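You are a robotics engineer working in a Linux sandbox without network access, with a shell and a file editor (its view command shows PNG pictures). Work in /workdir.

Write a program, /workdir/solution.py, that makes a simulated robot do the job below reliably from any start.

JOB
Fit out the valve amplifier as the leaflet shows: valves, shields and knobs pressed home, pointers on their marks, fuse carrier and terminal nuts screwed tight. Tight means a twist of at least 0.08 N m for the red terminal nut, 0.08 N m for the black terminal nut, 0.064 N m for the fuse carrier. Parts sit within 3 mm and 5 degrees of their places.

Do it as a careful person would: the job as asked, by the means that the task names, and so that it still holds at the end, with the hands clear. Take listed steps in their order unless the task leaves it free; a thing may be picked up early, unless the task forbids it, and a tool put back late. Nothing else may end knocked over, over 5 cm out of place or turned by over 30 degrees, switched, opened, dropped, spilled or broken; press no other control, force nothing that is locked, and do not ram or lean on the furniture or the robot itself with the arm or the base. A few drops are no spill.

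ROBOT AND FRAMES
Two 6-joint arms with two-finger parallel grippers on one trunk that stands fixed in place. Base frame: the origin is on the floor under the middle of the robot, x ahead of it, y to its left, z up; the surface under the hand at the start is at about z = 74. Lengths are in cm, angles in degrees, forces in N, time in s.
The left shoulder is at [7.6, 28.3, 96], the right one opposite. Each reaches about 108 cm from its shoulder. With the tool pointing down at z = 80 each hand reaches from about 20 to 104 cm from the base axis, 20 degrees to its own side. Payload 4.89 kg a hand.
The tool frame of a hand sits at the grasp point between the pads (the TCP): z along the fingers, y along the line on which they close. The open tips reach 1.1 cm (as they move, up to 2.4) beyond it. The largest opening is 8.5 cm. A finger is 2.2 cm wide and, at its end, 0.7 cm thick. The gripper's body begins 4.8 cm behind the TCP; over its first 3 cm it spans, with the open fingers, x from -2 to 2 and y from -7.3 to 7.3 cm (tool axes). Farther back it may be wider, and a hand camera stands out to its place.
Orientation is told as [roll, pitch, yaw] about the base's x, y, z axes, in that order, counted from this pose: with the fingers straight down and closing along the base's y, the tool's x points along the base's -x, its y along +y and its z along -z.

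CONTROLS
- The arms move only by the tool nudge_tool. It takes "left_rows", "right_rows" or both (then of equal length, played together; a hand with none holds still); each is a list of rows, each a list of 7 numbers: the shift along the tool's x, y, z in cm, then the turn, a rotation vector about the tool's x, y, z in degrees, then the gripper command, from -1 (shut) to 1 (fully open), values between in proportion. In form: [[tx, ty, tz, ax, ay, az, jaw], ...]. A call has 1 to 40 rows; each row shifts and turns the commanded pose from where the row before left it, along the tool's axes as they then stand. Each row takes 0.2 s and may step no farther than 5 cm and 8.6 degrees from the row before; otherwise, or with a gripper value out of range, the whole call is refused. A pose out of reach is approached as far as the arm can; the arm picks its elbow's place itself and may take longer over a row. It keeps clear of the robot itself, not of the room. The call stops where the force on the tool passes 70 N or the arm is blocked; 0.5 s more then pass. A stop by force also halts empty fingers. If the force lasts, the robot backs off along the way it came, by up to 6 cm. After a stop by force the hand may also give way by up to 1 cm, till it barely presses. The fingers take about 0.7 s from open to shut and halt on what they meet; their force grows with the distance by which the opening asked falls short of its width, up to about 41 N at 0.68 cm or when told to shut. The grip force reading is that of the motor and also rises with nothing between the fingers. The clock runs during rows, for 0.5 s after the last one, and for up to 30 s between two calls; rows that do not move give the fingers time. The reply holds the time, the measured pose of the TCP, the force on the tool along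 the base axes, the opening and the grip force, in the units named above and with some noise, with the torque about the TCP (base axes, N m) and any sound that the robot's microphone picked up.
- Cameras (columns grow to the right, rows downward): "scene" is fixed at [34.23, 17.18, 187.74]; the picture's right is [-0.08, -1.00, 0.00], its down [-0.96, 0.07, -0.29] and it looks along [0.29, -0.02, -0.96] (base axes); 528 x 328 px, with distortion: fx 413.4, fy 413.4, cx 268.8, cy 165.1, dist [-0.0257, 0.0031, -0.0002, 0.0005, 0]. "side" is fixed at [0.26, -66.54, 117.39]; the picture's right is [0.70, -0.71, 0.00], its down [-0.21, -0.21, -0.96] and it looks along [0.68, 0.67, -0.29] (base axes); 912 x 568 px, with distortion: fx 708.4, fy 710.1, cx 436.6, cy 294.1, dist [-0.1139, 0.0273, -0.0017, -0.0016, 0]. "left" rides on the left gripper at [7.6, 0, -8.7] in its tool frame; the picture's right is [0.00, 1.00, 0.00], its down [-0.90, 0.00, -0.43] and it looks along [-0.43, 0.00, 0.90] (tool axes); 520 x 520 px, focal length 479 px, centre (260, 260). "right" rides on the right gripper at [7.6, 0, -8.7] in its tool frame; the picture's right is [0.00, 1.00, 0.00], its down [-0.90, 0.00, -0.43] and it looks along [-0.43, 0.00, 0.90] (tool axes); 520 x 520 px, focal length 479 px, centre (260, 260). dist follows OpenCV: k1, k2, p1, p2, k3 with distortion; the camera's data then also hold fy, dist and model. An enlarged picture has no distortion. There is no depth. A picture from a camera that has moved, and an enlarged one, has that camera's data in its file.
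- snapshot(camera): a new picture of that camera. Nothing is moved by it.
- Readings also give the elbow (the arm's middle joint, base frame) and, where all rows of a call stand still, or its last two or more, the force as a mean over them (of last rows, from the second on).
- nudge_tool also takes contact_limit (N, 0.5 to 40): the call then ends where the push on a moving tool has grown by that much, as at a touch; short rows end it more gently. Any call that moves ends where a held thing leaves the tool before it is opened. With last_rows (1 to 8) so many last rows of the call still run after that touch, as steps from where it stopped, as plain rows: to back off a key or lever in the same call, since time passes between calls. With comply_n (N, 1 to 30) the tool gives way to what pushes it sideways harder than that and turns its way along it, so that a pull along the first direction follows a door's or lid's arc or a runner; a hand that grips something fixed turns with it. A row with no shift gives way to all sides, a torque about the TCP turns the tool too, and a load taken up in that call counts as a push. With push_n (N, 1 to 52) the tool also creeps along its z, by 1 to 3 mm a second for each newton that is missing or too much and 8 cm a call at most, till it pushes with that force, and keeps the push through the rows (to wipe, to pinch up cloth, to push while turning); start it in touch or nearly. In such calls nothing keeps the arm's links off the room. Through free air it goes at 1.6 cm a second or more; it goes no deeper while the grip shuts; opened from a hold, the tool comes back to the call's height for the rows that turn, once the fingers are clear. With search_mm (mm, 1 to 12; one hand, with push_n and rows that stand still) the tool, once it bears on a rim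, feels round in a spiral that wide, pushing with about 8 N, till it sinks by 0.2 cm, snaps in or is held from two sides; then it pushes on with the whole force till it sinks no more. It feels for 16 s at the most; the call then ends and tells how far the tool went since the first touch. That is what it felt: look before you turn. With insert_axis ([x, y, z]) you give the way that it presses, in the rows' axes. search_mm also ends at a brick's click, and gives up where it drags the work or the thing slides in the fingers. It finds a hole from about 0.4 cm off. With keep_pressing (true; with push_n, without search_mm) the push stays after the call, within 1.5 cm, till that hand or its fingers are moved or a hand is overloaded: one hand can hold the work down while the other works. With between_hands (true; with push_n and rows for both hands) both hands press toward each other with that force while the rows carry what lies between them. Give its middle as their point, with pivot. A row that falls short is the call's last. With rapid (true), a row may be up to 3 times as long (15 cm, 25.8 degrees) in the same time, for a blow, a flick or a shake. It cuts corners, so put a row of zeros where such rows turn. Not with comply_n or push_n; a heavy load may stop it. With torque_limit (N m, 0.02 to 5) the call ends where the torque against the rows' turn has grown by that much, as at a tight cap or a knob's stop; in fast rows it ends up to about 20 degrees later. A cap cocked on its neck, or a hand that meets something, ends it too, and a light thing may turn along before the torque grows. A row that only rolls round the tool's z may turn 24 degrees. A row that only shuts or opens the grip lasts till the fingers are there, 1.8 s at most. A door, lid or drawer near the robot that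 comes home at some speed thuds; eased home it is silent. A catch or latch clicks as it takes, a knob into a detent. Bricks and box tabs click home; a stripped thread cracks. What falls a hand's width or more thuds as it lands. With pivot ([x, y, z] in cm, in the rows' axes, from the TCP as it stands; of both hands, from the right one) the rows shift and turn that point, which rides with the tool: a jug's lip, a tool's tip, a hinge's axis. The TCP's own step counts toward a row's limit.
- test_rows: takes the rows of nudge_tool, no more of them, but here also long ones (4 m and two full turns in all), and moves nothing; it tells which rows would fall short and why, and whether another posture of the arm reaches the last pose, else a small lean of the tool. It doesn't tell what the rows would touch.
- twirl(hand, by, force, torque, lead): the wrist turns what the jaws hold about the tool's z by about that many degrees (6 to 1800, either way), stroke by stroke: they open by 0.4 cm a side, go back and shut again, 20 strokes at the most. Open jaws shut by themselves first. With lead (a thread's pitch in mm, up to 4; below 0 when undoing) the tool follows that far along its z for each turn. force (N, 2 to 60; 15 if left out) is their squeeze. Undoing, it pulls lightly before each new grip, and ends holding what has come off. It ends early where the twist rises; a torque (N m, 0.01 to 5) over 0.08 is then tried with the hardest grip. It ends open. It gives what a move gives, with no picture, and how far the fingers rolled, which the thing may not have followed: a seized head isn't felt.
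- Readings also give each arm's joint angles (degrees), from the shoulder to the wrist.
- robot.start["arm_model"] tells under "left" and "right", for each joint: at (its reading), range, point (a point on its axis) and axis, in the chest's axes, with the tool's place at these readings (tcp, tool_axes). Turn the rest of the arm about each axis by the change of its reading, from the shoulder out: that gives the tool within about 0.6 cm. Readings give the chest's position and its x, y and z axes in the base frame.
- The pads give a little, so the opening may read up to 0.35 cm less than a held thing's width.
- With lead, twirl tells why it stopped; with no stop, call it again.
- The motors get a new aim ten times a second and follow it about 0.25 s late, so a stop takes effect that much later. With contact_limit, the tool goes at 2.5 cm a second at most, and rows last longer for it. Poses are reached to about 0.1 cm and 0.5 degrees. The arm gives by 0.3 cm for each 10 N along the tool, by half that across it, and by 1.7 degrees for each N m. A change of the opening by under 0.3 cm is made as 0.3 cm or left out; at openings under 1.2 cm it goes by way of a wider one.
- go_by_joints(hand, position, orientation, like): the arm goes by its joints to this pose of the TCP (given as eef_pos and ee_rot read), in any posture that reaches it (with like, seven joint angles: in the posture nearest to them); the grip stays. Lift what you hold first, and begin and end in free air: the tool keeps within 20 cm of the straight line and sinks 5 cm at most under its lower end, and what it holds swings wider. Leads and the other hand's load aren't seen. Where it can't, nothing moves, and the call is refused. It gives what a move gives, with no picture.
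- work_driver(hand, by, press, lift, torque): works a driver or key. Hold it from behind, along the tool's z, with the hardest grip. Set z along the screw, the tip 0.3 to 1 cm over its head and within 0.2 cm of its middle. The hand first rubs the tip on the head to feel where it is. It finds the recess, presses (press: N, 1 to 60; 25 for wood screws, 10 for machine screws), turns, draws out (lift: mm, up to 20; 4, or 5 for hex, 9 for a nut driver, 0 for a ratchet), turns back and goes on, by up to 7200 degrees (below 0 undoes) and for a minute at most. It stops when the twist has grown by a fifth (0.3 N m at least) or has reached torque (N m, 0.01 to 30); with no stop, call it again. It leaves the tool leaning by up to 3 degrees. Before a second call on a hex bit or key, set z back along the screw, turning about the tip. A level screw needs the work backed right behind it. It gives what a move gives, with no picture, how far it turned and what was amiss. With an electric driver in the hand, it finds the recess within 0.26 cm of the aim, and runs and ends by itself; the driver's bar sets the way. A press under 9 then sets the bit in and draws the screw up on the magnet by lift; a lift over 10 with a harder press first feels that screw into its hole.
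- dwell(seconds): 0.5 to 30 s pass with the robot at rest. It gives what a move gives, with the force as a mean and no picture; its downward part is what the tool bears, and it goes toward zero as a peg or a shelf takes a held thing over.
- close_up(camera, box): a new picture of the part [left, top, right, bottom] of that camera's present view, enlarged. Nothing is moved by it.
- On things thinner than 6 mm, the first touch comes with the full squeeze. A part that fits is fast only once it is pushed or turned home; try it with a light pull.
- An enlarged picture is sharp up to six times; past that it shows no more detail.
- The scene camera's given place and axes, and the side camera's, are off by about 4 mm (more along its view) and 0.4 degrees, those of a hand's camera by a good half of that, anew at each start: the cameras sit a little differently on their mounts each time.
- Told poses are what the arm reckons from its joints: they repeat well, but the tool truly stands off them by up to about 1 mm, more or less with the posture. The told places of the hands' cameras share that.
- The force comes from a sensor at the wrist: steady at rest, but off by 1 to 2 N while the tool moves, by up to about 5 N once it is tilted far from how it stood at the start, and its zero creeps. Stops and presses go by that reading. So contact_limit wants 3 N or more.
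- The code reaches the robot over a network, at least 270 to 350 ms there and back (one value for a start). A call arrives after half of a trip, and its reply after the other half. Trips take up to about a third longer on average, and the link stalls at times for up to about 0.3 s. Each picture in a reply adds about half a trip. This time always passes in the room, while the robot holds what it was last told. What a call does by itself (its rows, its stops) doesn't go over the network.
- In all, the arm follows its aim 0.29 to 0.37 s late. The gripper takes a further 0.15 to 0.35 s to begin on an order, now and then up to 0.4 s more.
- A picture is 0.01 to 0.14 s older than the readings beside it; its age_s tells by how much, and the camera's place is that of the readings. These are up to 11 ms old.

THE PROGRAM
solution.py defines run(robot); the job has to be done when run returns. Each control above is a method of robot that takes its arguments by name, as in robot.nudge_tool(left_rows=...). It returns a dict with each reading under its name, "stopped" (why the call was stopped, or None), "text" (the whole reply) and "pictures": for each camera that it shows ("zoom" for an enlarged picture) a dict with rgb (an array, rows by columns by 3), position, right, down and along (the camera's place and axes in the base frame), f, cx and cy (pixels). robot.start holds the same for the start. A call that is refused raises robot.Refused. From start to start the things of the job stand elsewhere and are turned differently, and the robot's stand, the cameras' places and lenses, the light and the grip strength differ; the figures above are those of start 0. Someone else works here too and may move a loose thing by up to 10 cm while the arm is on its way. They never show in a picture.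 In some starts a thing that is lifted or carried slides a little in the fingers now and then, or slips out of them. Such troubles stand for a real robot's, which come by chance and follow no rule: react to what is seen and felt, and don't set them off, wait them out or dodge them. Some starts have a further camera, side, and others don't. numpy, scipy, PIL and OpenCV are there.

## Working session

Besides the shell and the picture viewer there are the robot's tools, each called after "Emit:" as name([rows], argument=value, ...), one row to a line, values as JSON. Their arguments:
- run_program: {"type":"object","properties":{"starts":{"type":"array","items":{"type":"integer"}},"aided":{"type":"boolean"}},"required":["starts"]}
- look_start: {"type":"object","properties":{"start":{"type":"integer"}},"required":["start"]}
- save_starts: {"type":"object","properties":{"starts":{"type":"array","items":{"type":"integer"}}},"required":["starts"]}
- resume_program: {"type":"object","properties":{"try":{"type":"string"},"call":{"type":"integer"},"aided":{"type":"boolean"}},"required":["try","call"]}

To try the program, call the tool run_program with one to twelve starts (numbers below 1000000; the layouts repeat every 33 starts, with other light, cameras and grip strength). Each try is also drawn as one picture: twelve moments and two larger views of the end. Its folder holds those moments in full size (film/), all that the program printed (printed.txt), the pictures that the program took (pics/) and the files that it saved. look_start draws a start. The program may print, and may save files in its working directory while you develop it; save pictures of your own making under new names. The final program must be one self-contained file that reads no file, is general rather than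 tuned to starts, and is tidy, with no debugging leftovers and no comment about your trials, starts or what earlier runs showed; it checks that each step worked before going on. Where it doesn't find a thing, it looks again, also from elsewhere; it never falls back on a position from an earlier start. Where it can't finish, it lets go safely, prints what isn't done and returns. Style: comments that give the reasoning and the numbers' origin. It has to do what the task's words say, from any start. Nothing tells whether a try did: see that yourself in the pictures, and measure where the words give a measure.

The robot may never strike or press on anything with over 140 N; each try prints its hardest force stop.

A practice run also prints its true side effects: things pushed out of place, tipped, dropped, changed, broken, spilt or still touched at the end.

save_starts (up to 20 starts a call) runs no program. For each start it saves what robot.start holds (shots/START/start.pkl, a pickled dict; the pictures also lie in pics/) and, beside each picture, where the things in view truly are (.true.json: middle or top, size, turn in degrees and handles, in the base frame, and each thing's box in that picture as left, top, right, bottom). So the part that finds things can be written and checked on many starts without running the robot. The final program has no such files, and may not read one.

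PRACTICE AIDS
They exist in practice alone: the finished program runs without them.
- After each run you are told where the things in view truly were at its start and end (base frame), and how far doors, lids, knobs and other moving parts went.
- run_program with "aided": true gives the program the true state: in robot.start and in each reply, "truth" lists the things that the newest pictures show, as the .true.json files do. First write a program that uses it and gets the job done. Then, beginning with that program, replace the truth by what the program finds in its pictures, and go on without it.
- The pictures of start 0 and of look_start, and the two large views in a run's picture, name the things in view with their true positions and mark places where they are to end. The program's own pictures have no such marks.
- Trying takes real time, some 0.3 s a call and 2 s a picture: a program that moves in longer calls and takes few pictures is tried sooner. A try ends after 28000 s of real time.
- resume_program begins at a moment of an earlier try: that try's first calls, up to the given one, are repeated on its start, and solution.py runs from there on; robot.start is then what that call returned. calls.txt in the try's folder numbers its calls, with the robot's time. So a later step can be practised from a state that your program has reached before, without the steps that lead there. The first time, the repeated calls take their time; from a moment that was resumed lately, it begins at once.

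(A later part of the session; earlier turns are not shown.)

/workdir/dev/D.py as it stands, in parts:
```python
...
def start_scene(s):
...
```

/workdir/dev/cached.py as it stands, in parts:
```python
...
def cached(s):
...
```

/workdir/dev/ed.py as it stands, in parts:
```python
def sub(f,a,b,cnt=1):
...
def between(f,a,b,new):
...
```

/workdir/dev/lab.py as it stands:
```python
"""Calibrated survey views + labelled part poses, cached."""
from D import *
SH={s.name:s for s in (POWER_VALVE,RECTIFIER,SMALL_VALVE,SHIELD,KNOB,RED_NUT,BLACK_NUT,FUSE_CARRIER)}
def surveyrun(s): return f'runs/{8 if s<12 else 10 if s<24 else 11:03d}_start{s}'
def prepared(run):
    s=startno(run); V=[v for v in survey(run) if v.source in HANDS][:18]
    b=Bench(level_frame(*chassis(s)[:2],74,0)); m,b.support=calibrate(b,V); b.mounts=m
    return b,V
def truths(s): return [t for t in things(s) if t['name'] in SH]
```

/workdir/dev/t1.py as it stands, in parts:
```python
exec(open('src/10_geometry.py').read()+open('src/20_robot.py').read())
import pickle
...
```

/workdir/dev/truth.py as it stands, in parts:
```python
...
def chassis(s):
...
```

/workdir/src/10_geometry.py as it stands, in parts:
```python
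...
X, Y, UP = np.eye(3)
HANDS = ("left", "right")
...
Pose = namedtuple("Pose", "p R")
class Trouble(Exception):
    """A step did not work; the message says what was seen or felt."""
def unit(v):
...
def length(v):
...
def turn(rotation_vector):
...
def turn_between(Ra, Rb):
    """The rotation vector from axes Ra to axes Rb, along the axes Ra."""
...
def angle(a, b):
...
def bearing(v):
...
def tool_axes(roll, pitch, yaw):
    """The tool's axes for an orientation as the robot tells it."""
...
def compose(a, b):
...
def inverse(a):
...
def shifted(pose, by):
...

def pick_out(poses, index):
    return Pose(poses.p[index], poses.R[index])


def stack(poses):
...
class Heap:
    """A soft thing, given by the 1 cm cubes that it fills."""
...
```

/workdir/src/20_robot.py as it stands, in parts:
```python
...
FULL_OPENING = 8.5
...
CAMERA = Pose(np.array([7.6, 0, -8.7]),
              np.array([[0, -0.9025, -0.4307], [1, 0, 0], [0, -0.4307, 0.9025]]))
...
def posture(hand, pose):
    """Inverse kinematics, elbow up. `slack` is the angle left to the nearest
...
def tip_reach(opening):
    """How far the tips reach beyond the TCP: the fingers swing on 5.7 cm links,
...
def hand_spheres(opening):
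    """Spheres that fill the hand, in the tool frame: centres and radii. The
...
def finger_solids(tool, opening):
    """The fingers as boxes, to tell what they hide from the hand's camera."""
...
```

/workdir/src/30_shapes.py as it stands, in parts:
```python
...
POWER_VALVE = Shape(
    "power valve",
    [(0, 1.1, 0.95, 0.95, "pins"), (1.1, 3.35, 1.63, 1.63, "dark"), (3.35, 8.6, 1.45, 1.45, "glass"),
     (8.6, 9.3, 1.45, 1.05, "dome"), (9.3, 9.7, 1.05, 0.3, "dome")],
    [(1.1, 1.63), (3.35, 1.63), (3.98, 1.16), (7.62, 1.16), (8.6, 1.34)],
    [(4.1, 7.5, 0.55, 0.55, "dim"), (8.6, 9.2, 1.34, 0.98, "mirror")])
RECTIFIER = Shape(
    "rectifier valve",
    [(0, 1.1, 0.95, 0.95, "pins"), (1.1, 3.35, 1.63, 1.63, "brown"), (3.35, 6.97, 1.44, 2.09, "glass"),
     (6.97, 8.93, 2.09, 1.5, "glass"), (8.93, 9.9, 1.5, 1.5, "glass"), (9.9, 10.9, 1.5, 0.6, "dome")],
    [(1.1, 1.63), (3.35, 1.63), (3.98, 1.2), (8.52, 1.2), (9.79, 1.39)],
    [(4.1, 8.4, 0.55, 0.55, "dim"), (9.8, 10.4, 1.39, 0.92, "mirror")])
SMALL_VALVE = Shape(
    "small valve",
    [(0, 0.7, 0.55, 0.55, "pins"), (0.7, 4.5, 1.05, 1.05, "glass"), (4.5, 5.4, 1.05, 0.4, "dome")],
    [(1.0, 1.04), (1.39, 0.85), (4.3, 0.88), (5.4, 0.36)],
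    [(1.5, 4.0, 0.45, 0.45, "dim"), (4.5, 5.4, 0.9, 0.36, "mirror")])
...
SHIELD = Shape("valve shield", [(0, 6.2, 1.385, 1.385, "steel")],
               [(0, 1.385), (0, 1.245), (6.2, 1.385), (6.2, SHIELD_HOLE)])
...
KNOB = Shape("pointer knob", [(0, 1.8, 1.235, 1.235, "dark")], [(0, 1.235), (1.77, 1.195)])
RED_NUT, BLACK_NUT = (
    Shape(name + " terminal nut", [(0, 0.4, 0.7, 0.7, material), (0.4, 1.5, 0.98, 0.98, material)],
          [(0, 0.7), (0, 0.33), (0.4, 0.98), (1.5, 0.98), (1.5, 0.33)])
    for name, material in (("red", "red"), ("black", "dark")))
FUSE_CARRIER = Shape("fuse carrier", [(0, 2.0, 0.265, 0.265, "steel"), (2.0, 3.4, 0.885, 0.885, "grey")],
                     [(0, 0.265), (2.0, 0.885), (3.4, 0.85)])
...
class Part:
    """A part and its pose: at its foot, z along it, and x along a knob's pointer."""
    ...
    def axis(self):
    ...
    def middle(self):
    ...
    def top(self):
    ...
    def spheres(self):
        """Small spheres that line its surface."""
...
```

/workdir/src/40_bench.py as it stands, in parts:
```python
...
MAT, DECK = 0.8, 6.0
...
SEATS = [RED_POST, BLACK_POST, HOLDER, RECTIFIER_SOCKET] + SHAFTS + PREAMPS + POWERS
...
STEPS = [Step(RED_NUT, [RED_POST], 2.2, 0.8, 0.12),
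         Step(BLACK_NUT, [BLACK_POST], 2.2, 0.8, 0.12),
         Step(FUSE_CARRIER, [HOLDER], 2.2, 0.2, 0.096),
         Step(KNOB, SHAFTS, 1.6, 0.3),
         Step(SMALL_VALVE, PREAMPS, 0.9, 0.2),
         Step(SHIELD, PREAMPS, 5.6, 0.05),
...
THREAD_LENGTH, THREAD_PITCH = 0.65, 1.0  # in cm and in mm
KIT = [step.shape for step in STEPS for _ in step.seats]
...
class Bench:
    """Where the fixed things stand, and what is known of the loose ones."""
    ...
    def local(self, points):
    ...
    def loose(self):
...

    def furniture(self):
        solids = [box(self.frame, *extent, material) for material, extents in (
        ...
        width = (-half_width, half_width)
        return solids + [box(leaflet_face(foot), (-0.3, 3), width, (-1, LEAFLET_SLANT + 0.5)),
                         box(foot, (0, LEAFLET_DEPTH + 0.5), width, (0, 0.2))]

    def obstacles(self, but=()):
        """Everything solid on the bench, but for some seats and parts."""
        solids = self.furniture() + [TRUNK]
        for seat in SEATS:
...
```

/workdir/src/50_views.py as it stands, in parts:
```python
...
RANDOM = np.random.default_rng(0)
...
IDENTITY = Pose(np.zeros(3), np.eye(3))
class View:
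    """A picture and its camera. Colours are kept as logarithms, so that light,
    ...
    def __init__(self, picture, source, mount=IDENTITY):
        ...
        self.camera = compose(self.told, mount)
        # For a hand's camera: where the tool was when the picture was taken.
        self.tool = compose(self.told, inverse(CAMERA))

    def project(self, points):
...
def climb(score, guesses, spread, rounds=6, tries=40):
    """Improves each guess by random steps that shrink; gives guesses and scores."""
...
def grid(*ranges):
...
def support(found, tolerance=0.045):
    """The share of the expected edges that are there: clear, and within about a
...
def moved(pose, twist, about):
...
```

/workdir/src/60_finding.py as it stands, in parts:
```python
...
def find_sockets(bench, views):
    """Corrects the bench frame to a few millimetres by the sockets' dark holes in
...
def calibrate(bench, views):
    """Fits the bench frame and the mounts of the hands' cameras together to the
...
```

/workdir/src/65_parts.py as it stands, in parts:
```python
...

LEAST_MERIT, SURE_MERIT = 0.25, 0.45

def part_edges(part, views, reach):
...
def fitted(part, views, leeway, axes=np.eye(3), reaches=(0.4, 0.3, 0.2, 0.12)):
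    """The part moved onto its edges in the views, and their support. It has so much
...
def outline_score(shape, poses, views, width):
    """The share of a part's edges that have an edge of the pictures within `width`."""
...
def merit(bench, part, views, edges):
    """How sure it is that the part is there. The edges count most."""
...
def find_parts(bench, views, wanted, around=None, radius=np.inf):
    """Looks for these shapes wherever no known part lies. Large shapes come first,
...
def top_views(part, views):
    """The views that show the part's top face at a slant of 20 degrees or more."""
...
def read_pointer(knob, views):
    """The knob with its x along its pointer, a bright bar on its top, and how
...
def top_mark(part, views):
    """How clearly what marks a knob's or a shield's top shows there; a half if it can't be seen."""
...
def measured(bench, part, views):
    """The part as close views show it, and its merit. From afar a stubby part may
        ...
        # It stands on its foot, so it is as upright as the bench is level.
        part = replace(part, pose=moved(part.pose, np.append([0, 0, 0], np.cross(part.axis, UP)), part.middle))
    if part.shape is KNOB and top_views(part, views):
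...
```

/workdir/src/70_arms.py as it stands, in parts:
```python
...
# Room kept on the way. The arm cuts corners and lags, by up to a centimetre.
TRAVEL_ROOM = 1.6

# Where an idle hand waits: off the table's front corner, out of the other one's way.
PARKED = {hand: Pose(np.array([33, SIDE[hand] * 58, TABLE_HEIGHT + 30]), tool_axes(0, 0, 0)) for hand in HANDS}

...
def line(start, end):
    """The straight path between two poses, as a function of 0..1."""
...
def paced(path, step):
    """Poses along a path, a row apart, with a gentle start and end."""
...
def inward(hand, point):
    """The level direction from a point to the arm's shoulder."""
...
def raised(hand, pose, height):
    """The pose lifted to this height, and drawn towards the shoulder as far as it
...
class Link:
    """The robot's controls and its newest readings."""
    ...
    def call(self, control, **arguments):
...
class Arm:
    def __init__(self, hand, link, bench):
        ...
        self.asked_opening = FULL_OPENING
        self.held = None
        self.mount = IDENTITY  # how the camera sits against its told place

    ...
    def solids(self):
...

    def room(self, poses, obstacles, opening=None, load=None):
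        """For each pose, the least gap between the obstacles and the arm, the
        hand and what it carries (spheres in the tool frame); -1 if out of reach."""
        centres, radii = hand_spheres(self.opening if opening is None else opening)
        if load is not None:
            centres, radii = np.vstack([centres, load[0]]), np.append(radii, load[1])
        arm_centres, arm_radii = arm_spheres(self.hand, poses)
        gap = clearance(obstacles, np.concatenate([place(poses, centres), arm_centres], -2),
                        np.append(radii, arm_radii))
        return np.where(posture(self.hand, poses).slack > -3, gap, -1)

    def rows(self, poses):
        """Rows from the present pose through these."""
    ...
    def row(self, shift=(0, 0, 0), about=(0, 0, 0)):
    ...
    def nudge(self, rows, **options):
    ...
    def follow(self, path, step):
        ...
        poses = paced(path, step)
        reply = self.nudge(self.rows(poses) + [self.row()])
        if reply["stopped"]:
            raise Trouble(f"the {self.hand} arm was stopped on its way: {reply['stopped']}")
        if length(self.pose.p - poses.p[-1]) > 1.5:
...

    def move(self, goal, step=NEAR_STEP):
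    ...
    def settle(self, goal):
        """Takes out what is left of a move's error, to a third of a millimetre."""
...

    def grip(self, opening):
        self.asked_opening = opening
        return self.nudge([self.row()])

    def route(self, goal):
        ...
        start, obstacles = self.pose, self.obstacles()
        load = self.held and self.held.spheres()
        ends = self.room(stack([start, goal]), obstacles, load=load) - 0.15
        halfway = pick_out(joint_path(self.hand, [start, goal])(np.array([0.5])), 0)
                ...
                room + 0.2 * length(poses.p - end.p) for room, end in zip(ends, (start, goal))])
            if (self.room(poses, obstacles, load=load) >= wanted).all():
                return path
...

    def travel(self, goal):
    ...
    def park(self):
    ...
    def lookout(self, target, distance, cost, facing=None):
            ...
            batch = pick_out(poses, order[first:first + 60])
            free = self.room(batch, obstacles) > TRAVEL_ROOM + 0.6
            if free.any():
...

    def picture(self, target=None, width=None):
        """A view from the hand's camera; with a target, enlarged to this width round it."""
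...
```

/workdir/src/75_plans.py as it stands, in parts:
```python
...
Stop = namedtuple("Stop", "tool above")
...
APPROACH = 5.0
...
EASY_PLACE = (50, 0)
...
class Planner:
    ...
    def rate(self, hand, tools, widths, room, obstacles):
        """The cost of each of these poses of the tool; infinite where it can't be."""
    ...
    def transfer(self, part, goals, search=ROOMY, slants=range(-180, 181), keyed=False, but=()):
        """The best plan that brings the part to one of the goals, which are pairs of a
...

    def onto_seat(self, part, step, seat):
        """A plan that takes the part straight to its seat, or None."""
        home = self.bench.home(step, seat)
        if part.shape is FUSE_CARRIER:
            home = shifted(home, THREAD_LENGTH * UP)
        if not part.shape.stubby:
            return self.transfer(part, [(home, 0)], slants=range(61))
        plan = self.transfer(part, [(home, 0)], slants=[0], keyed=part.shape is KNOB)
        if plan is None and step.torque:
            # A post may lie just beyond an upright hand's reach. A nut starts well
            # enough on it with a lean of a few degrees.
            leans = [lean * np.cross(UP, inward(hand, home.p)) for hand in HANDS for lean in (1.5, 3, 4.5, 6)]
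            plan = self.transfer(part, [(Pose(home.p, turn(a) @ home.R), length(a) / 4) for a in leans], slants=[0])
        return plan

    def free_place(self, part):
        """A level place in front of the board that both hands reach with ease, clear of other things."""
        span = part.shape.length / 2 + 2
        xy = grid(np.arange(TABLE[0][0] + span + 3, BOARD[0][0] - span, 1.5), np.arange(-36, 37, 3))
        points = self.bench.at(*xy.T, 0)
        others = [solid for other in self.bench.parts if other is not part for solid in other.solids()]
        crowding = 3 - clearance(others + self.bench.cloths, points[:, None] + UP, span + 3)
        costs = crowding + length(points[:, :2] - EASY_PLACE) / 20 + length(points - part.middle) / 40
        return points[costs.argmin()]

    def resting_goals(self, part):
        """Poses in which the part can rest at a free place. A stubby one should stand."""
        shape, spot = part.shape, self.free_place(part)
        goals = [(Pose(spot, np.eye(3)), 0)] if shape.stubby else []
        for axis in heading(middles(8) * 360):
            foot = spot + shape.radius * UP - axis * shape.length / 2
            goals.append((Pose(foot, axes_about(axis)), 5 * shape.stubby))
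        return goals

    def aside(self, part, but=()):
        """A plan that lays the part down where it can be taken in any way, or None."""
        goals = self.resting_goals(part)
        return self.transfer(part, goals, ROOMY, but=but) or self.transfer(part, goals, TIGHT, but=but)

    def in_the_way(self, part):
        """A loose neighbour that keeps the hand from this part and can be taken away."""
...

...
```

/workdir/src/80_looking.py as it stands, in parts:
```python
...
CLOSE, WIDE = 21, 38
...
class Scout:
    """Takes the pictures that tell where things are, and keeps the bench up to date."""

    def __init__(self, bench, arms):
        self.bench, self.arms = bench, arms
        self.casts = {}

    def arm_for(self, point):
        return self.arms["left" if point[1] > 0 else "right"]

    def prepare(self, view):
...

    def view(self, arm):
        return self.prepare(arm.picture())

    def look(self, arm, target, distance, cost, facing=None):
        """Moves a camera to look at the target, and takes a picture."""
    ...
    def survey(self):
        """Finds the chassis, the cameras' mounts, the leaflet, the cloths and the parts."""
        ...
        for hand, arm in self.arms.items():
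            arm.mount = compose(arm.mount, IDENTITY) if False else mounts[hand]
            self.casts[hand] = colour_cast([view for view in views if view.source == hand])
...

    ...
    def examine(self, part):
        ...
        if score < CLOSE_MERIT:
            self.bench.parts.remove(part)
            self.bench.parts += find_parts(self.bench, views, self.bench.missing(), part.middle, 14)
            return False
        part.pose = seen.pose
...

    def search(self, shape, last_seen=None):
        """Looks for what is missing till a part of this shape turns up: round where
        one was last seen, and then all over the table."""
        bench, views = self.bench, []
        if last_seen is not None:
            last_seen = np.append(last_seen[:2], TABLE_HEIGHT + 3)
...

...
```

```bash
cd /workdir; python - <<'E'
import sys; sys.path.insert(0,'dev')
from ed import *
# --- geometry
sub('src/10_geometry.py','''def pick_out(poses, index):''','''def swung(pose, axis, about):
    """The pose turned about a point, the shortest way, till its z is this axis."""
    R = turn(angle(pose.R[:, 2], axis) * unit(np.cross(pose.R[:, 2], axis)))
    return Pose(about + R @ (pose.p - about), R @ pose.R)


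def pick_out(poses, index):''')
sub('src/20_robot.py','    return solids\n\n\n\n\ndef rod','    return solids\n\n\ndef rod')
sub('src/40_bench.py','''    def furniture(self):''','''    def missing(self):
        """The shapes of the parts whose places are not known."""
        shapes = list(KIT)
        for part in self.parts:
            shapes.remove(part.shape)
        return shapes

    def furniture(self):''')
sub('src/50_views.py','''        # For a hand's camera: where the tool was when the picture was taken.
        self.tool = compose(self.told, inverse(CAMERA))
''','''        # For a hand's camera: the tool's pose by the camera's data, and by the arm's reading.
        self.tool = self.reading = compose(self.told, inverse(CAMERA))

    def aim(self, pose):
        """A pose seen in the picture, as the arm's readings would tell it."""
        return compose(compose(self.reading, inverse(self.tool)), pose)
''')
sub('src/65_parts.py','LEAST_MERIT, SURE_MERIT = 0.25, 0.45','LEAST_MERIT, CLOSE_MERIT, SURE_MERIT = 0.25, 0.33, 0.45')
sub('src/65_parts.py','''        part = replace(part, pose=moved(part.pose, np.append([0, 0, 0], np.cross(part.axis, UP)), part.middle))''','''        part = replace(part, pose=swung(part.pose, UP, part.middle))''')
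open('src/65_parts.py','a').write('''

def way_up_is_clear(part, views):
    return part.shape not in (KNOB, SHIELD) or top_mark(part, views) > 0.58


def in_hand(held, view):
    """The held part, in the tool frame, as the hand's camera shows it. The pads keep
    it in their middle plane, but in that it may have slid and turned."""
    shape, tool = held.shape, view.tool

    def posed(slides):
        x, z, pitch = slides.T
        return compose(tool, compose(Pose(np.column_stack([x, 0 * x, z]), turn(pitch[:, None] * Y)), held.pose))

    def score(slides):
        return outline_score(shape, posed(slides), [view], 0.12) - 0.03 * length(slides * [1, 1, 0.1])

    slides = grid(*[np.linspace(-1.5, 1.5, 11)] * 2, np.linspace(-24, 24, 7))
    slides, _ = climb(score, slides[np.argsort(-score(slides))[:4]], (0.15, 0.15, 4), rounds=4, tries=20)
    # One picture tells the distance poorly, so the part counts as where it was
    # gripped, within a millimetre, unless another place suits clearly better.
    part, edges = fitted(Part(shape, compose(tool, held.pose)), [view],
                         [0.08, 0.08, 0.08, 0.01, 0.04, 0.01], tool.R, (0.2, 0.15, 0.1))
    edges += 0.05
    for pose in zip(*posed(slides)):
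        other, its_edges = fitted(Part(shape, Pose(*pose)), [view],
                                  [0.3, 0.08, 0.3, 0.01, 0.15, 0.01], tool.R, (0.2, 0.15, 0.1))
        if its_edges > edges:
            part, edges = other, its_edges
    if edges < LEAST_MERIT:
        raise Trouble(f"the {shape.name} can't be made out between the fingers")
    if shape is KNOB:
        part = read_pointer(part, [view])[0]
    return Part(shape, compose(inverse(tool), part.pose))


def on_seat(bench, step, seat, views):
    """The step's part as the views show it on this seat, at whatever height, or None."""
    home = bench.home(step, seat)
    fits = [fitted(Part(step.shape, shifted(home, height * UP)), views,
                   [0.05, 0.05, 0.3, 0.03, 0.03, 0.01], reaches=(0.2, 0.15, 0.1))
            for height in np.arange(0, step.rim - step.home + 0.2, 0.25)]
    part, edges = max(fits, key=lambda fit: fit[1])
    if edges < SURE_MERIT:
        return None
    if step.shape is KNOB and top_views(part, views):
        part = read_pointer(part, top_views(part, views))[0]
    return part
''')
# --- arms
f='src/70_arms.py'
sub(f,'''    def room(self, poses, obstacles, opening=None, load=None):
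        """For each pose, the least gap between the obstacles and the arm, the
        hand and what it carries (spheres in the tool frame); -1 if out of reach."""
        centres, radii = hand_spheres(self.opening if opening is None else opening)
        if load is not None:
            centres, radii = np.vstack([centres, load[0]]), np.append(radii, load[1])
''','''    def room(self, poses, obstacles, opening=None, with_load=True):
        """For each pose, the least gap between the obstacles and the arm, the
        hand and what it carries; -1 if it is out of reach."""
        centres, radii = hand_spheres(opening or (self.opening if self.held else self.asked_opening))
        if self.held and with_load:
            load, load_radii = self.held.spheres()
            centres, radii = np.vstack([centres, load]), np.append(radii, load_radii)
''')
sub(f,'.slack > -3, gap, -1)','.slack > -5, gap, -1)')
sub(f,'''        load = self.held and self.held.spheres()
''','')
sub(f,'obstacles, load=load) - 0.15','obstacles) - 0.15')
sub(f,'self.room(poses, obstacles, load=load)','self.room(poses, obstacles)')
sub(f,'free = self.room(batch, obstacles) >','free = self.room(batch, obstacles, FULL_OPENING) >')
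sub(f,'''    def grip(self, opening):
        self.asked_opening = opening
        return self.nudge([self.row()])
''','''    def feel(self, goal, step):
        """Goes straight to the goal unless it touches something first; tells whether it did."""
        reply = self.nudge(self.rows(paced(line(self.pose, goal), step)), contact_limit=TOUCH)
        self.check_grip()
        return bool(reply["stopped"])

    def push(self, force, **search):
        """Pushes straight down with this force."""
        reply = self.nudge([self.row()] * 8, push_n=force, insert_axis=list(map(float, -self.pose.R[2])), **search)
        self.check_grip()
        return reply

    def grip(self, opening):
        self.asked_opening = opening
        return self.nudge([self.row()])

    def take(self, part):
        """Notes a part that the fingers have shut on, and so drawn into their middle plane."""
        pose = swung(part.pose, unit(part.axis * [1, 0, 1]), part.middle)
        self.held, self.held_width = Part(part.shape, shifted(pose, -part.middle * Y)), self.opening

    def check_grip(self):
        if self.held and self.opening < 0.6 * self.held_width:
            raise Trouble(f"the {self.held.shape.name} has slipped out of the fingers")

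    def twirl(self, degrees, torque):
        """Turns what is between the fingers along its thread; tells whether the twist rose to this."""
        reply = self.link.call("twirl", hand=self.hand, by=degrees, force=15, torque=torque,
                               lead=float(np.sign(degrees)) * THREAD_PITCH)
        self.asked_opening = self.opening
        return "torque" in (reply["stopped"] or "")
''')
sub(f,'''        self.held = None
        self.mount''','''        self.held, self.held_width = None, 0.0
        self.mount''')
sub(f,'''        reply = self.nudge(self.rows(poses) + [self.row()])
        if reply["stopped"]:''','''        reply = self.nudge(self.rows(poses) + [self.row()])
        self.check_grip()
        if reply["stopped"]:''')
sub(f,'TRAVEL_ROOM = 1.6\n','TRAVEL_ROOM = 1.6\n# The growth of the force that counts as a touch; the sensor is off by 2 N on the move.\nTOUCH = 4.5\n')
between(f,'    def picture(self',None,'''    def picture(self):
        view = View(self.link.call("snapshot", camera=self.hand)["pictures"][self.hand], self.hand, self.mount)
        view.reading = self.pose
        view.blockers = finger_solids(view.tool, self.opening) + self.other.solids()
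        return view
''')
# --- plans
f='src/75_plans.py'
between(f,'    def onto_seat(self','    def free_place','''    def onto_seat(self, part, step, seat):
        """A plan that takes the part straight to its seat, or None. A threaded one
        only has to be set on its thread; it can be taken afresh to turn it."""
        goal = shifted(self.bench.home(step, seat), THREAD_LENGTH * UP if step.torque else 0)
        knob = part.shape is KNOB
        return self.transfer(part, [(goal, 0)], slants=[0] if knob else range(61), keyed=knob)

    def from_above(self, part, width, height, rolls):
        """The best hand to come down on a standing part, with the fingertips at this
        height on it when they are this far apart, and its stop. It must be free to
        roll on by these angles. Beyond an upright hand's reach it may lean a little."""
        best, least = None, np.inf
        for hand, lean in itertools.product(HANDS, np.arange(0, 12, 1.5)):
            obstacles = self.obstacles(hand, [part, part.seat])
            axes = turn(lean * np.cross(UP, inward(hand, part.top))) @ tool_axes(0, 0, 0)
            axes = axes @ turn(np.arange(0, 360, 15)[:, None] * UP)
            tools = Pose(part.pose.p + height * part.axis - tip_reach(width) * axes[..., 2], axes)
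            costs = lean / 3 + self.rate(hand, tools, np.full(len(axes), width), 0.5 * (width > 0) + 0.05, obstacles)
            costs = np.mean([np.roll(costs, -roll // 15) for roll in rolls], 0)
            costs += np.abs(posture(hand, tools).joints[:, 5] - rolls[-1] / 2) / 400
            if costs.min() < least:
                tool = pick_out(tools, costs.argmin())
                best, least = (hand, Stop(tool, raised(hand, tool, tool.p[2] + APPROACH))), costs.min()
        if best is None:
            raise Trouble(f"no hand can get at the {part.shape.name} from above")
        return best

    def put_down(self, hand, held, width):
        """The best stop at which the part in this hand can be set down on the table."""
        obstacles, rolls = self.obstacles(hand, []), turn(np.arange(0, 360, 10)[:, None] * UP)
        best, least = None, np.inf
        for goal, goal_cost in self.resting_goals(held):
            tools = compose(Pose(goal.p, goal.R @ rolls), inverse(held.pose))
            # Set down from 3 mm up, a part comes to no harm, and the fingers may be just as far past it.
            costs = goal_cost + self.rate(hand, shifted(tools, 0.3 * UP), np.full(len(rolls), width), 0.55, obstacles)
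            if costs.min() < least:
                tool = pick_out(tools, costs.argmin())
                best, least = Stop(tool, shifted(tool, APPROACH * UP)), costs.min()
        if best is None:
            raise Trouble(f"the {held.shape.name} can't be set down as it is held")
        return best

''')
sub(f,'''        costs = crowding + length(points[:, :2] - EASY_PLACE) / 20 + length(points - part.middle) / 40
        return points[costs.argmin()]''','''        return points[(crowding + length(points[:, :2] - EASY_PLACE) / 20).argmin()]''')
sub(f,'''    def in_the_way(self, part):''','''    def next_move(self, part, step, seat):
        """The plan to carry out next, and whether it ends on the seat: a detour by
        way of a free place pays if the straight way needs a very poor grip."""
        straight = self.onto_seat(part, step, seat)
        if straight and straight.cost < 2.6:
            return straight, True
        aside = self.aside(part)
        if straight and aside:
            before, part.pose = part.pose, aside.goal
            onward = self.onto_seat(part, step, seat)
            part.pose = before
            if not onward or aside.cost + onward.cost + 0.8 > straight.cost:
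                aside = None
        return (aside, False) if aside else (straight, True)

    def in_the_way(self, part):''')
# --- looking
f='src/80_looking.py'
sub(f,'compose(arm.mount, IDENTITY) if False else mounts[hand]','mounts[hand]')
sub(f,'''    def view(self, arm):
        return self.prepare(arm.picture())

''','')
open(f,'a').write('''
    def inspect(self, arm, part, step):
        """Measures a part that was left on its seat; if the first picture does not show it,
        from other sides too. If it is not there, it is forgotten. Gives its height above home."""
        seat, part.seat = part.seat, None
        views = [self.view_of_seat(arm, seat)]
        others = self.views_of(part.middle, CLOSE)
        while not (seen := on_seat(self.bench, step, seat, views)):
            if len(views) == 3:
                self.bench.parts.remove(part)
                self.last_seen[part.shape] = part.middle
                raise Trouble(f"the {part.shape.name} is not on the {seat.name}")
            views.append(next(others))
        part.pose, part.seat = seen.pose, seat
        return part.pose.p[2] - self.bench.home(step, seat).p[2]
''')
sub(f,"        self.casts = {}\n","        self.casts = {}\n        self.last_seen = {}  # for each shape, where a part went missing\n")
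sub(f,'''            self.bench.parts.remove(part)
            self.bench.parts += find_parts(self.bench, views, self''','''            self.bench.parts.remove(part)
            self.last_seen[part.shape] = part.middle
            self.bench.parts += find_parts(self.bench, views, self''')
sub(f,'def search(self, shape, last_seen=None):','def search(self, shape):')
sub(f,"        bench, views = self.bench, []\n","        bench, views, last_seen = self.bench, [], self.last_seen.pop(shape, None)\n")
E
cat > src/85_handling.py <<'E'
# ----------------------------------------------------------------------------
# Handling the parts
# ----------------------------------------------------------------------------

# A held part waits this far above its seat while it is measured.
HOVER = 1.3
# Push fits take 45 N at the most, and the pads hold about 30 N along a part.
START_PUSH, GRIP_PUSH, FINGER_PUSH = 7, 30, 47


def heard_snap(reply):
    return any(row.startswith("heard") and ("snap" in row or "click" in row) for row in reply["text"].splitlines())


class Fitter:
    """The moves that touch a part."""

    def __init__(self, bench, arms, scout, planner):
        self.bench, self.arms, self.scout, self.planner = bench, arms, scout, planner

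    def pick(self, part, plan):
        """Takes the part and lifts it."""
        arm = self.arms[plan.hand]
        arm.other.park()
        arm.asked_opening = plan.opening
        arm.travel(plan.pick.above)
        view = self.scout.prepare(arm.picture())
        seen = self.scout.confirm(part, view)
        tool, above = (view.aim(compose(compose(seen.pose, inverse(part.pose)), pose)) for pose in plan.pick)
        part.pose = seen.pose
        arm.settle(above)
        amiss = None
        if arm.feel(tool, 0.4):
            # Just short of the goal it is only the ground under the fingertips.
            if length(arm.pose.p - tool.p) > 0.35:
                amiss = f"the hand met something on its way to the {part.shape.name}"
            arm.move(shifted(arm.pose, 0.3 * unit(above.p - tool.p)))
        if not amiss:
            arm.grip(0)
            # The opening may read up to 0.35 cm less than the width.
            if not -0.4 < arm.opening - plan.width < 0.25:
                amiss = f"the fingers shut to {arm.opening:.1f} cm on the {part.shape.name}"
                arm.grip(plan.opening)
        if amiss:
            self.planner.failed.append(plan.pick.tool)
            arm.move(above)
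            raise Trouble(amiss)
        arm.take(Part(part.shape, compose(inverse(arm.pose), view.aim(part.pose))))
        self.bench.parts.remove(part)
        arm.move(above)
        return arm

    def leave(self, arm, seat=None):
        """Notes the held part as standing where it is now."""
        part = Part(arm.held.shape, compose(arm.pose, arm.held.pose), seat)
        self.bench.parts.append(part)
        arm.held = None
        return part

    def withdraw(self, arm):
        arm.move(raised(arm.hand, arm.pose, arm.pose.p[2] + APPROACH))

    def put_down(self, arm):
        """Sets the held part down at a free place, feeling for the table."""
        width = arm.opening
        stop = self.planner.put_down(arm.hand, arm.held, round(width, 1))
        arm.travel(stop.above)
        if not arm.feel(shifted(stop.tool, 0.6 * UP), 0.4):
            arm.feel(shifted(stop.tool, -0.3 * UP), 0.15)
        self.leave(arm)
        arm.grip(width + 1.2)
        self.withdraw(arm)

    def line_up(self, arm, hover, seat):
        """Brings the held part to this pose over its seat. One picture shows both,
        so that the errors of the camera's place drop out."""
        name = arm.held.shape.name
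        for _ in range(4):
            view = self.scout.view_of_seat(arm, seat)
            arm.held = in_hand(arm.held, view)
            now = compose(view.tool, arm.held.pose)
            goal = hover if arm.held.shape is KNOB else Pose(hover.p, swung(now, UP, now.p).R)
            tool = view.aim(compose(goal, inverse(arm.held.pose)))
            if arm.room(stack([tool, shifted(tool, -HOVER * UP)]), arm.obstacles(), with_load=False).min() < -0.1:
                raise Trouble(f"the {name} has slid too far in the fingers")
            arm.settle(tool)
            if length(goal.p - now.p) < 0.45 and length(turn_between(goal.R, now.R)) < 3:
                return
        raise Trouble(f"the {name} does not come to rest over the {seat.name}")

    def insert(self, arm, plan, step, seat):
        """Lowers the held part into its seat, and pushes a push fit home as far as the
        grip can. Tells whether it was heard to snap in."""
        depth = DECK + step.rim + HOVER - self.bench.local(plan.goal.p)[2]
        hover = shifted(plan.goal, depth * UP)
        arm.travel(raised(arm.hand, plan.put.tool, plan.put.tool.p[2] + depth))
        for _ in range(3):
            self.line_up(arm, hover, seat)
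            start = arm.pose
            arm.feel(shifted(start, -(depth + 0.3) * UP), 0.2 if depth < 4 else 0.3)
            snapped = heard_snap(arm.link.reading)
            if not step.torque or start.p[2] - arm.pose.p[2] < depth - 0.3:
                snapped |= heard_snap(arm.push(START_PUSH if step.torque else GRIP_PUSH, search_mm=4))
            if snapped or start.p[2] - arm.pose.p[2] > HOVER + 0.3:
                return snapped
            arm.move(start)
        raise Trouble(f"the {step.shape.name} does not find its way onto the {seat.name}")

    def come_down(self, part, width, height, rolls=(0,)):
        """Lowers a hand from above till its fingertips are at this height on a part that
        stands on its seat, or till they touch. Gives the arm, and how far it fell short."""
        hand, stop = self.planner.from_above(part, width, height, rolls)
        arm = self.arms[hand]
        arm.other.park()
        arm.travel(shifted(stop.above, 0.5 * UP))
        arm.grip(width and width + 1.1)
        view = self.scout.view_of_seat(arm, part.seat)
        arm.settle(view.aim(stop.above))
        arm.feel(view.aim(stop.tool), 0.3)
        return arm, arm.pose.p[2] - view.aim(stop.tool).p[2]

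    def press(self, part):
        """Presses a part home with the shut fingertips on its top."""
        arm, _ = self.come_down(part, 0, part.shape.length)
        snapped = heard_snap(arm.push(FINGER_PUSH))
        self.withdraw(arm)
        return arm, snapped

    def screw(self, part, step, arm=None):
        """Screws a part tight, with the hand that still holds it from above if there is one."""
        if arm is None:
            grip = part.shape.sections[-1]
            arm, short = self.come_down(part, 2 * grip.r0, grip.s0 + 0.2, range(0, 181, 15))
            if short > 0.4:
                self.withdraw(arm)
                raise Trouble(f"the hand met something on its way to the {part.shape.name}")
        # Each call gives about three turns, and the whole thread has six and a half.
        tight = any(arm.twirl(1800, step.torque) for _ in range(5))
        self.withdraw(arm)
        return arm, tight
E
cat > src/90_job.py <<'E'
# ----------------------------------------------------------------------------
# The job
# ----------------------------------------------------------------------------

TRIES = 9
# Half of what the job allows, or a little more.
HOME_TOLERANCE, POINTER_TOLERANCE = 0.17, 3.5


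class Job:
    def __init__(self, robot):
        self.link = Link(robot)
        frame, self.board_score = find_board([View(robot.start["pictures"]["scene"], "scene")])
        self.bench = Bench(frame)
        self.arms = {hand: Arm(hand, self.link, self.bench) for hand in HANDS}
        self.arms["left"].other, self.arms["right"].other = self.arms["right"], self.arms["left"]
        self.scout, self.planner = Scout(self.bench, self.arms), Planner(self.bench)
        self.fitter = Fitter(self.bench, self.arms, self.scout, self.planner)
        self.to_do = [(step, seat) for step in STEPS for seat in step.seats]

    def next_part(self, step, seat):
        """A loose part for this seat, just examined. Of like parts, the left one
        goes to the left seat, so that the arms keep to their sides."""
        for _ in range(4):
            if not any(part.shape is step.shape for part in self.bench.loose()):
                self.scout.search(step.shape)
            parts = [part for part in self.bench.loose() if part.shape is step.shape]
            if parts:
                onward = step.seats[-1].y - step.seats[0].y
                part = min(parts, key=lambda part: onward * self.bench.local(part.middle)[1])
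                if self.scout.examine(part):
                    return part
        raise Trouble(f"the {step.shape.name} is nowhere to be seen")

    def move_aside(self, part, plan):
        self.fitter.put_down(self.fitter.pick(part, plan))

    def fetch(self, step, seat):
        """Brings a part to the seat and makes it fast, or else does what has to come
        first. Gives the arm that did it and whether it went home, or None."""
        part = self.next_part(step, seat)
        plan, straight = self.planner.next_move(part, step, seat)
        if plan is None:
            other = self.planner.in_the_way(part)
            if other is None:
                raise Trouble(f"no hand can get at the {part.shape.name}")
            if self.scout.examine(other) and (plan := self.planner.aside(other)):
                self.move_aside(other, plan)
            return None
        if not straight:
            return self.move_aside(part, plan)
        arm = self.fitter.pick(part, plan)
        snapped = self.fitter.insert(arm, plan, step, seat)
        part = self.fitter.leave(arm, seat)
        if step.torque and angle(arm.pose.R[:, 2], -UP) < 2:
            return self.fitter.screw(part, step, arm)
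        arm.grip(plan.opening)
        self.fitter.withdraw(arm)
        return arm, snapped

    def fitted_part(self, step, seat):
        return next((part for part in self.bench.parts if part.shape is step.shape and part.seat is seat), None)

    def advance(self, step, seat):
        """Does the next thing that this seat needs; tells whether it is done."""
        part = self.fitted_part(step, seat)
        if part is None:
            outcome = self.fetch(step, seat)
            if outcome is None:
                return False
        else:
            outcome = self.fitter.screw(part, step) if step.torque else self.fitter.press(part)
        arm, fast = outcome
        # After the full push of the fingertips, it is enough that it looks home.
        fast |= part is not None and not step.torque
        part = self.fitted_part(step, seat)
        height = self.scout.inspect(arm, part, step)
        return fast and height < HOME_TOLERANCE

    def recover(self):
        """Gets the hands free and empty after something went wrong."""
        for arm in self.arms.values():
            if arm.held and arm.opening < 0.6 * arm.held_width:
                self.scout.last_seen[arm.held.shape] = compose(arm.pose, arm.held.pose).p
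                arm.held = None
            if arm.room(stack([arm.pose]), arm.obstacles())[0] < 1:
                self.fitter.withdraw(arm)
            if arm.held:
                self.fitter.put_down(arm)

    def fit(self, step, seat):
        trouble = f"the {step.shape.name} does not go home on the {seat.name}"
        for _ in range(TRIES):
            try:
                self.recover() if any(arm.held for arm in self.arms.values()) else None
                if self.advance(step, seat):
                    return
            except Trouble as amiss:
                trouble = str(amiss)
                self.setback(trouble)
        raise Trouble(trouble)

    def setback(self, trouble):
        try:
            self.recover()
        except Trouble:
            pass

    def work(self):
        self.scout.survey()
        while self.to_do:
            self.fit(*self.to_do[0])
            self.to_do.pop(0)

    def finish(self):
        self.recover()
        for arm in self.arms.values():
            arm.park()


def run(robot):
    job = Job(robot)
    for stage in (job.work, job.finish):
        try:
            stage()
        except Trouble as trouble:
            print(f"Stopped: {trouble}.")
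    if job.to_do:
        print("Not done: " + ", ".join(f"{step.shape.name} on the {seat.name}" for step, seat in job.to_do) + ".")
    else:
        print("The amplifier is fitted out.")
E
cat > dev/log.py <<'E'
# ---- development only: log every call ----
import pickle as _pickle, time as _time, traceback as _tb
np.set_printoptions(precision=2, suppress=True, linewidth=200)
_LOG = []
_NOTES = open("notes.txt", "w")
_LINK = []
_SHAPES = {s.name: s for s in (POWER_VALVE, RECTIFIER, SMALL_VALVE, SHIELD, KNOB, RED_NUT, BLACK_NUT, FUSE_CARRIER)}
def _note(*a):
    t = _LINK[0].reading.get("t", 0) if _LINK else 0
    print(f"[{len(_LOG)} t{t:.0f}]", *a, file=_NOTES, flush=True)
_call = Link.call
def _logged(self, control, **arguments):
    _LINK[:] = [self]
    t0 = _time.time()
    reply = _call(self, control, **arguments)
    slim = {k: v for k, v in reply.items() if k != "pictures"}
    slim["pictures"] = {c: {k: v for k, v in p.items() if k != "rgb"} for c, p in reply.get("pictures", {}).items()}
    _LOG.append((control, arguments, slim, _time.time() - t0, _time.process_time()))
    h = arguments.get("hand") or next((h for h in HANDS if h + "_rows" in arguments), None)
    known = ("t:", "left_", "right_", "chest")
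    extra = [r for r in reply["text"].splitlines() if not r.startswith(known)]
    if h and (extra or len(arguments) > 1):
        _note("    .", control[:5], h[0], {k: v for k, v in arguments.items() if k in ("push_n", "by")} or "", np.array(reply[h + "_eef_pos"]),
              "F", np.array(reply[h + "_ft_force"]), "w", reply[h + "_grip_width"], "; ".join(extra)[:260])
    return reply
Link.call = _logged
def _save():
    _pickle.dump(_LOG, open("log.pkl", "wb"))
def _wrap(owner, name, say):
    old = owner[name] if isinstance(owner, dict) else getattr(owner, name)
    def new(*a, **k):
        r = old(*a, **k)
        s = say(r, *a, **k)
        if s: _note(s)
        return r
    if isinstance(owner, dict): owner[name] = new
    else: setattr(owner, name, new)
def _p(part): return f"{part.shape.name} {part.middle} ax{part.axis}"
def _plan(p): return p and f"{p.hand} slant {p.slant} cost {p.cost:.1f} w {p.width}/{p.opening:.2f}"
def _inhand(r, held, view):
    d = compose(r.pose, inverse(held.pose))
    e = support(part_edges(Part(r.shape, compose(view.tool, r.pose)), [view], 0.12))
    return f"  in_hand foot {r.pose.p} d {r.pose.p - held.pose.p} turn {Rotation.from_matrix(d.R).as_rotvec(degrees=True).round(1)} edges {e:.2f}"
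_G = globals()
_wrap(_G, "calibrate", lambda r, b, v: f"calibrate {r[1]:.2f} {b.frame.p} yaw {bearing(b.frame.R[:, 0]):.2f}")
_wrap(_G, "find_leaflet", lambda r, b, v: f"leaflet {r[1]:.2f} {b.local(r[0].p)}")
_wrap(_G, "find_parts", lambda r, b, v, w, *a: f"find_parts {len(r)} of {len(w)} " + ("; ".join(map(_p, r)) if len(w) < 5 else ""))
_wrap(_G, "measured", lambda r, b, p, v: f"  measured({len(v)}) {r[1]:.2f} {_p(r[0])} moved {length(r[0].middle - p.middle):.2f} mark {top_mark(r[0], v):.2f}")
_wrap(_G, "in_hand", _inhand)
_wrap(_G, "on_seat", lambda r, b, st, seat, v: "  on_seat " + ("None" if r is None else f"{r.pose.p - b.home(st, seat).p} tilt {angle(r.axis, UP):.1f} yaw {bearing(r.pose.R[:, 0]):.1f} edges {support(part_edges(r, v, 0.12)):.2f}"))
_wrap(Scout, "confirm", lambda r, s, p, v: "  confirm " + ("unseen" if r is p else f"{r.middle - p.middle} {angle(r.axis, p.axis):.1f} merit {merit(s.bench, r, [v], support(part_edges(r, [v], 0.12))):.2f}"))
_wrap(Scout, "view_of_seat", lambda r, s, a, seat: f"  seat shift {r.camera.p - compose(r.told, a.mount).p}")
_wrap(Planner, "next_move", lambda r, *a: f"  plan {_plan(r[0])} straight {r[1]}")
_wrap(Arm, "take", lambda r, a, p: f"  take w {a.opening:.2f} off {p.middle[1]:.2f} {p.axis[1]:.2f}")
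_init = Trouble.__init__
def _trouble(self, *a):
    _init(self, *a); _note("TROUBLE", *a)
Trouble.__init__ = _trouble
def _state(job):
    b = job.bench; P = lambda a: (a.p, a.R)
    return dict(frame=P(b.frame), leaflet=b.leaflet and P(b.leaflet), cloths=[(h.corner, h.field < 0) for h in b.cloths],
                parts=[(p.shape.name, P(p.pose), p.seat and p.seat.name) for p in b.parts], casts=job.scout.casts,
                arms={h: (P(a.mount), a.asked_opening) for h, a in job.arms.items()}, left=len(job.to_do), call=len(_LOG),
                random=RANDOM.bit_generator.state)
def _restore(job, d):
    b = job.bench; seats = {s.name: s for s in SEATS}
    b.frame, b.leaflet = Pose(*d["frame"]), d["leaflet"] and Pose(*d["leaflet"])
    b.cloths = [Heap(b.frame, c, f) for c, f in d["cloths"]]
    b.parts = [Part(_SHAPES[n], Pose(*p), seats.get(s)) for n, p, s in d["parts"]]
    job.scout.casts = d["casts"]; job.to_do = job.to_do[len(job.to_do) - d["left"]:]
    for h, (m, o) in d["arms"].items(): job.arms[h].mount, job.arms[h].asked_opening = Pose(*m), o
    RANDOM.bit_generator.state = d["random"]
_STATES = []
_fit = Job.fit
def _fit_logged(self, step, seat):
    _STATES.append(_state(self)); _pickle.dump(_STATES, open("states.pkl", "wb")); _save()
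    _note(f"== {len(_STATES) - 1} {step.shape.name} -> {seat.name}")
    if len(_STATES) > _G.get("_LIMIT", 99): raise Trouble("dev limit")
    return _fit(self, step, seat)
Job.fit = _fit_logged
if "_RESUME" in _G:
    import base64 as _b64, zlib as _z
    _d = _pickle.loads(_z.decompress(_b64.b64decode(_RESUME)))
    _find_board = find_board
    def find_board(views): return Pose(*_d["frame"]), 1.0
    def _work(self):
        _restore(self, _d)
        while self.to_do:
            self.fit(*self.to_do[0]); self.to_do.pop(0)
    Job.work = _work
_run = run
def run(robot):
    t0 = _time.time()
    try:
        _run(robot)
    except Exception:
        _note(_tb.format_exc()); print("CRASH", _tb.format_exc()[-300:])
    _note(f"end real {_time.time() - t0:.0f} cpu {_time.process_time():.0f}")
    _save()
E
cat > dev/chain.py <<'E'
from D import *
for s in map(int,sys.argv[1:]):
    from lab import surveyrun
    run=surveyrun(s); st=start_scene(s); fr,sc=find_board([st]); b=Bench(fr)
    V=[v for v in survey(run) if v.source in HANDS][:18]
    c=np.array(chassis(s)[:2]); e0=b.frame.p[:2]-c; y0=bearing(b.frame.R[:,0]); k=find_sockets(b,V); e1=b.frame.p[:2]-c
    m,e=calibrate(b,V); print(s,round(sc,2),e0,round(y0,1),round(k,2),e1,b.frame.p-[*c,74],round(bearing(b.frame.R[:,0]),2),round(e,2))
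E
(python dev/chain.py $(seq 0 2 32) > /tmp/a.txt & python dev/chain.py $(seq 1 2 31) > /tmp/b.txt; wait); sort -n /tmp/a.txt /tmp/b.txt
```

```text
0 0.73 [ 0.02 -0.45] 0.0 0.7 [-0.13 -0.17] [-0.06 -0.05 -0.08] -0.15 0.78
1 0.75 [-0.92  0.48] -0.7 0.66 [-0.2  -0.14] [-0.04 -0.11 -0.08] -0.01 0.78
2 0.81 [0.17 0.13] -0.0 0.55 [ 0.05 -0.02] [-0.01 -0.   -0.03] -0.02 0.77
3 0.69 [ 0.34 -1.01] -1.0 0.69 [-0.06 -0.04] [ 0.   -0.11  0.  ] -0.15 0.79
4 0.86 [0.95 0.19] 0.0 0.64 [ 0.01 -0.2 ] [ 0.07 -0.08 -0.06] -0.09 0.79
5 0.67 [-0.66  0.22] 0.0 0.65 [ 0.03 -0.01] [-0.03  0.1   0.05] -0.01 0.76
6 0.79 [ 0.37 -0.55] -0.0 0.69 [0.09 0.11] [ 0.09  0.06 -0.01] 0.07 0.77
7 0.66 [-0.55 -0.41] 0.3 0.7 [-0. -0.] [ 0.05  0.05 -0.04] 0.08 0.8
8 0.73 [-1.16 -1.12] 0.1 0.68 [0.1  0.01] [0.1  0.03 0.  ] 0.07 0.79
9 0.69 [ 0.27 -0.71] 0.7 0.69 [0.03 0.19] [0.01 0.04 0.01] 0.05 0.81
10 0.76 [-0.18 -0.64] 0.7 0.69 [-0.02 -0.3 ] [ 0.07 -0.11 -0.05] -0.04 0.79
11 0.8 [-0.03 -1.01] 0.2 0.6 [-0.02 -0.17] [ 0.09 -0.12 -0.09] 0.0 0.77
12 0.63 [-0.32 -1.47] 0.9 0.65 [-0.11  0.05] [-0.01  0.08 -0.1 ] -0.01 0.74
13 0.85 [ 0.49 -0.6 ] -0.0 0.52 [-0.09  0.04] [-0.09  0.02  0.04] -0.03 0.78
14 0.66 [-0.59 -0.82] 0.0 0.69 [ 0.07 -0.05] [ 0.08 -0.05 -0.09] 0.01 0.78
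15 0.61 [-1.76 -0.59] 1.1 0.68 [0.07 0.01] [ 0.03 -0.03 -0.04] 0.03 0.79
16 0.79 [-0.54 -0.83] -0.2 0.68 [ 0.1  -0.14] [ 0.13 -0.06 -0.11] -0.03 0.73
17 0.74 [0.84 0.28] 0.8 0.55 [-0.03 -0.07] [ 0.08  0.01 -0.06] -0.0 0.8
18 0.7 [-0.85  0.48] 0.1 0.7 [-0.06 -0.07] [-0.04  0.04 -0.04] -0.03 0.79
19 0.75 [-0.47  0.57] 0.4 0.64 [-0.05  0.07] [0.   0.03 0.03] 0.03 0.75
20 0.77 [ 0.4  -1.02] -0.3 0.68 [-0.11 -0.21] [-0.02 -0.15 -0.04] -0.05 0.78
21 0.59 [ 0.81 -0.98] 1.3 0.67 [0.   0.07] [ 0.1   0.12 -0.06] 0.06 0.77
22 0.71 [-0.03 -0.23] 1.3 0.57 [0.08 0.1 ] [ 0.14  0.   -0.07] 0.04 0.8
23 0.75 [ 0.51 -0.22] 0.1 0.7 [-0.05 -0.15] [-0.03  0.02 -0.02] -0.01 0.77
24 0.78 [-0.48 -0.53] -0.5 0.66 [-0.07  0.28] [-0.07  0.03  0.06] 0.02 0.76
25 0.59 [-0.47 -0.94] -0.4 0.7 [ 0.02 -0.08] [ 0.01 -0.08 -0.02] -0.03 0.79
26 0.64 [0.29 0.76] -0.6 0.62 [-0.05  0.06] [-0.01  0.07  0.08] 0.03 0.79
27 0.75 [-0.98 -0.99] 0.3 0.68 [-0.03 -0.11] [ 0.04 -0.12 -0.07] -0.07 0.79
28 0.82 [ 0.57 -0.1 ] -0.3 0.7 [0.08 0.02] [ 0.09  0.01 -0.04] 0.03 0.78
29 0.76 [-0.01 -0.99] 0.1 0.7 [-0.18  0.05] [-0.05  0.04  0.04] 0.07 0.77
30 0.66 [-1.33  0.96] -0.1 0.63 [ 0.01 -0.15] [ 0.15 -0.01 -0.19] 0.01 0.79
31 0.63 [-0.2  -0.55] 0.4 0.67 [-0.09  0.12] [ 0.01  0.02 -0.02] 0.04 0.8
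32 0.63 [ 0.18 -1.77] 1.4 0.67 [-0.02  0.1 ] [ 0.11  0.1  -0.06] 0.07 0.77
```

```bash
cd /workdir; cat > dev/dry.py <<'E'
"""Kinematic dry run of the whole job, with perception stubbed."""
import sys,os,time; sys.path.insert(0,'/workdir/dev')
import cached as C, S
from fake import Fake
G=S.__dict__; globals().update({k:v for k,v in G.items() if not k.startswith('__')})
class F(Fake):
    width=0; job=None
    def nudge_tool(s,**kw):
        r=super().nudge_tool(**kw); r['stopped']=None; r['text']='heard: snap' if 'push_n' in kw else ''
        for h in HANDS:
            if h+'_rows' in kw and r[h+'_grip_width']<.01: r[h+'_grip_width']=s.width
        return r
    def twirl(s,hand,**k):
        s.r=dict(s.r); s.r[hand+'_grip_width']=2.9; s.r['stopped']='torque'; s.r['t']+=160; return s.r
G['measured']=lambda b,p,v:(p,.8); G['way_up_is_clear']=lambda *a:True; G['in_hand']=lambda h,v:h
G['on_seat']=lambda b,st,seat,v:Part(st.shape,b.home(st,seat)); G['merit']=lambda *a:0
Scout.confirm=lambda s,p,v:p
def prep(s,v): v.depth=np.full((260,260),np.inf); return v
Scout.prepare=prep; Scout.view_of_seat=lambda s,a,seat:prep(s,a.picture()); G['fitted']=lambda p,*a,**k:(p,0)
pick=Fitter.pick
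def pk(s,part,plan): s.arms['left'].link.robot.width=plan.width; return pick(s,part,plan)
Fitter.pick=pk
ti=Trouble.__init__
def tr(s,*a): ti(s,*a); print('   TROUBLE',*a)
Trouble.__init__=tr
for s in map(int,sys.argv[1:]):
    t0=time.time(); r=F(s,G); b=C.cached(s); job=Job(r); job.bench.__dict__.update(b.__dict__); job.scout.survey=lambda:None
    try: job.work(); job.finish()
    except Trouble as t: print('STOP',t)
    print(s,'left',len(job.to_do),'robot time',r.r['t'],'cpu',round(time.time()-t0),flush=True)
E
python dev/dry.py 0 1 2>&1 | tail -20
```

```text
0 left 0 robot time 1089.6 cpu 12
   TROUBLE the fuse carrier does not go home on the fuse holder
STOP the fuse carrier does not go home on the fuse holder
1 left 13 robot time 775.2 cpu 9
```

```bash
cd /workdir; cat >> dev/dry.py <<'E'
E
sed -i 's|^def pk(s,part,plan): |def pk(s,part,plan): os.environ.get("V") and print("  pick",part.shape.name,s.bench.local(part.middle),part.axis,plan.hand,plan.slant,round(plan.cost,1),plan.width); |' dev/dry.py; V=1 python dev/dry.py 1 2>&1 | tail -20
```

```text
  pick red terminal nut [-21.97   9.01   1.01] [1.   0.03 0.  ] left 45 1.2 1.96
  pick black terminal nut [-22.37  15.01   0.81] [0. 0. 1.] right 15 0.6 1.96
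  pick power valve [ 1.03 25.61  2.51] [ 0.14  0.99 -0.03] left -90 1.9 3.26
  pick fuse carrier [-0.87 29.81  1.81] [-0.25 -0.97  0.  ] left 90 1.5 0.53
  pick fuse carrier [-32.3  -18.     0.59] [0.92 0.38 0.  ] left -90 1.2 1.77
  pick fuse carrier [-32.3  -18.     0.59] [0.92 0.38 0.  ] left -90 1.2 1.77
  pick fuse carrier [-32.3  -18.     0.59] [0.92 0.38 0.  ] left -90 1.2 1.77
  pick fuse carrier [-32.3  -18.     0.59] [0.92 0.38 0.  ] left -90 1.2 1.77
  pick fuse carrier [-32.3  -18.     0.59] [0.92 0.38 0.  ] left -90 1.2 1.77
  pick fuse carrier [-32.3  -18.     0.59] [0.92 0.38 0.  ] left -90 1.2 1.77
  pick fuse carrier [-32.3  -18.     0.59] [0.92 0.38 0.  ] left -90 1.2 1.77
   TROUBLE the fuse carrier does not go home on the fuse holder
STOP the fuse carrier does not go home on the fuse holder
1 left 13 robot time 775.2 cpu 10
```

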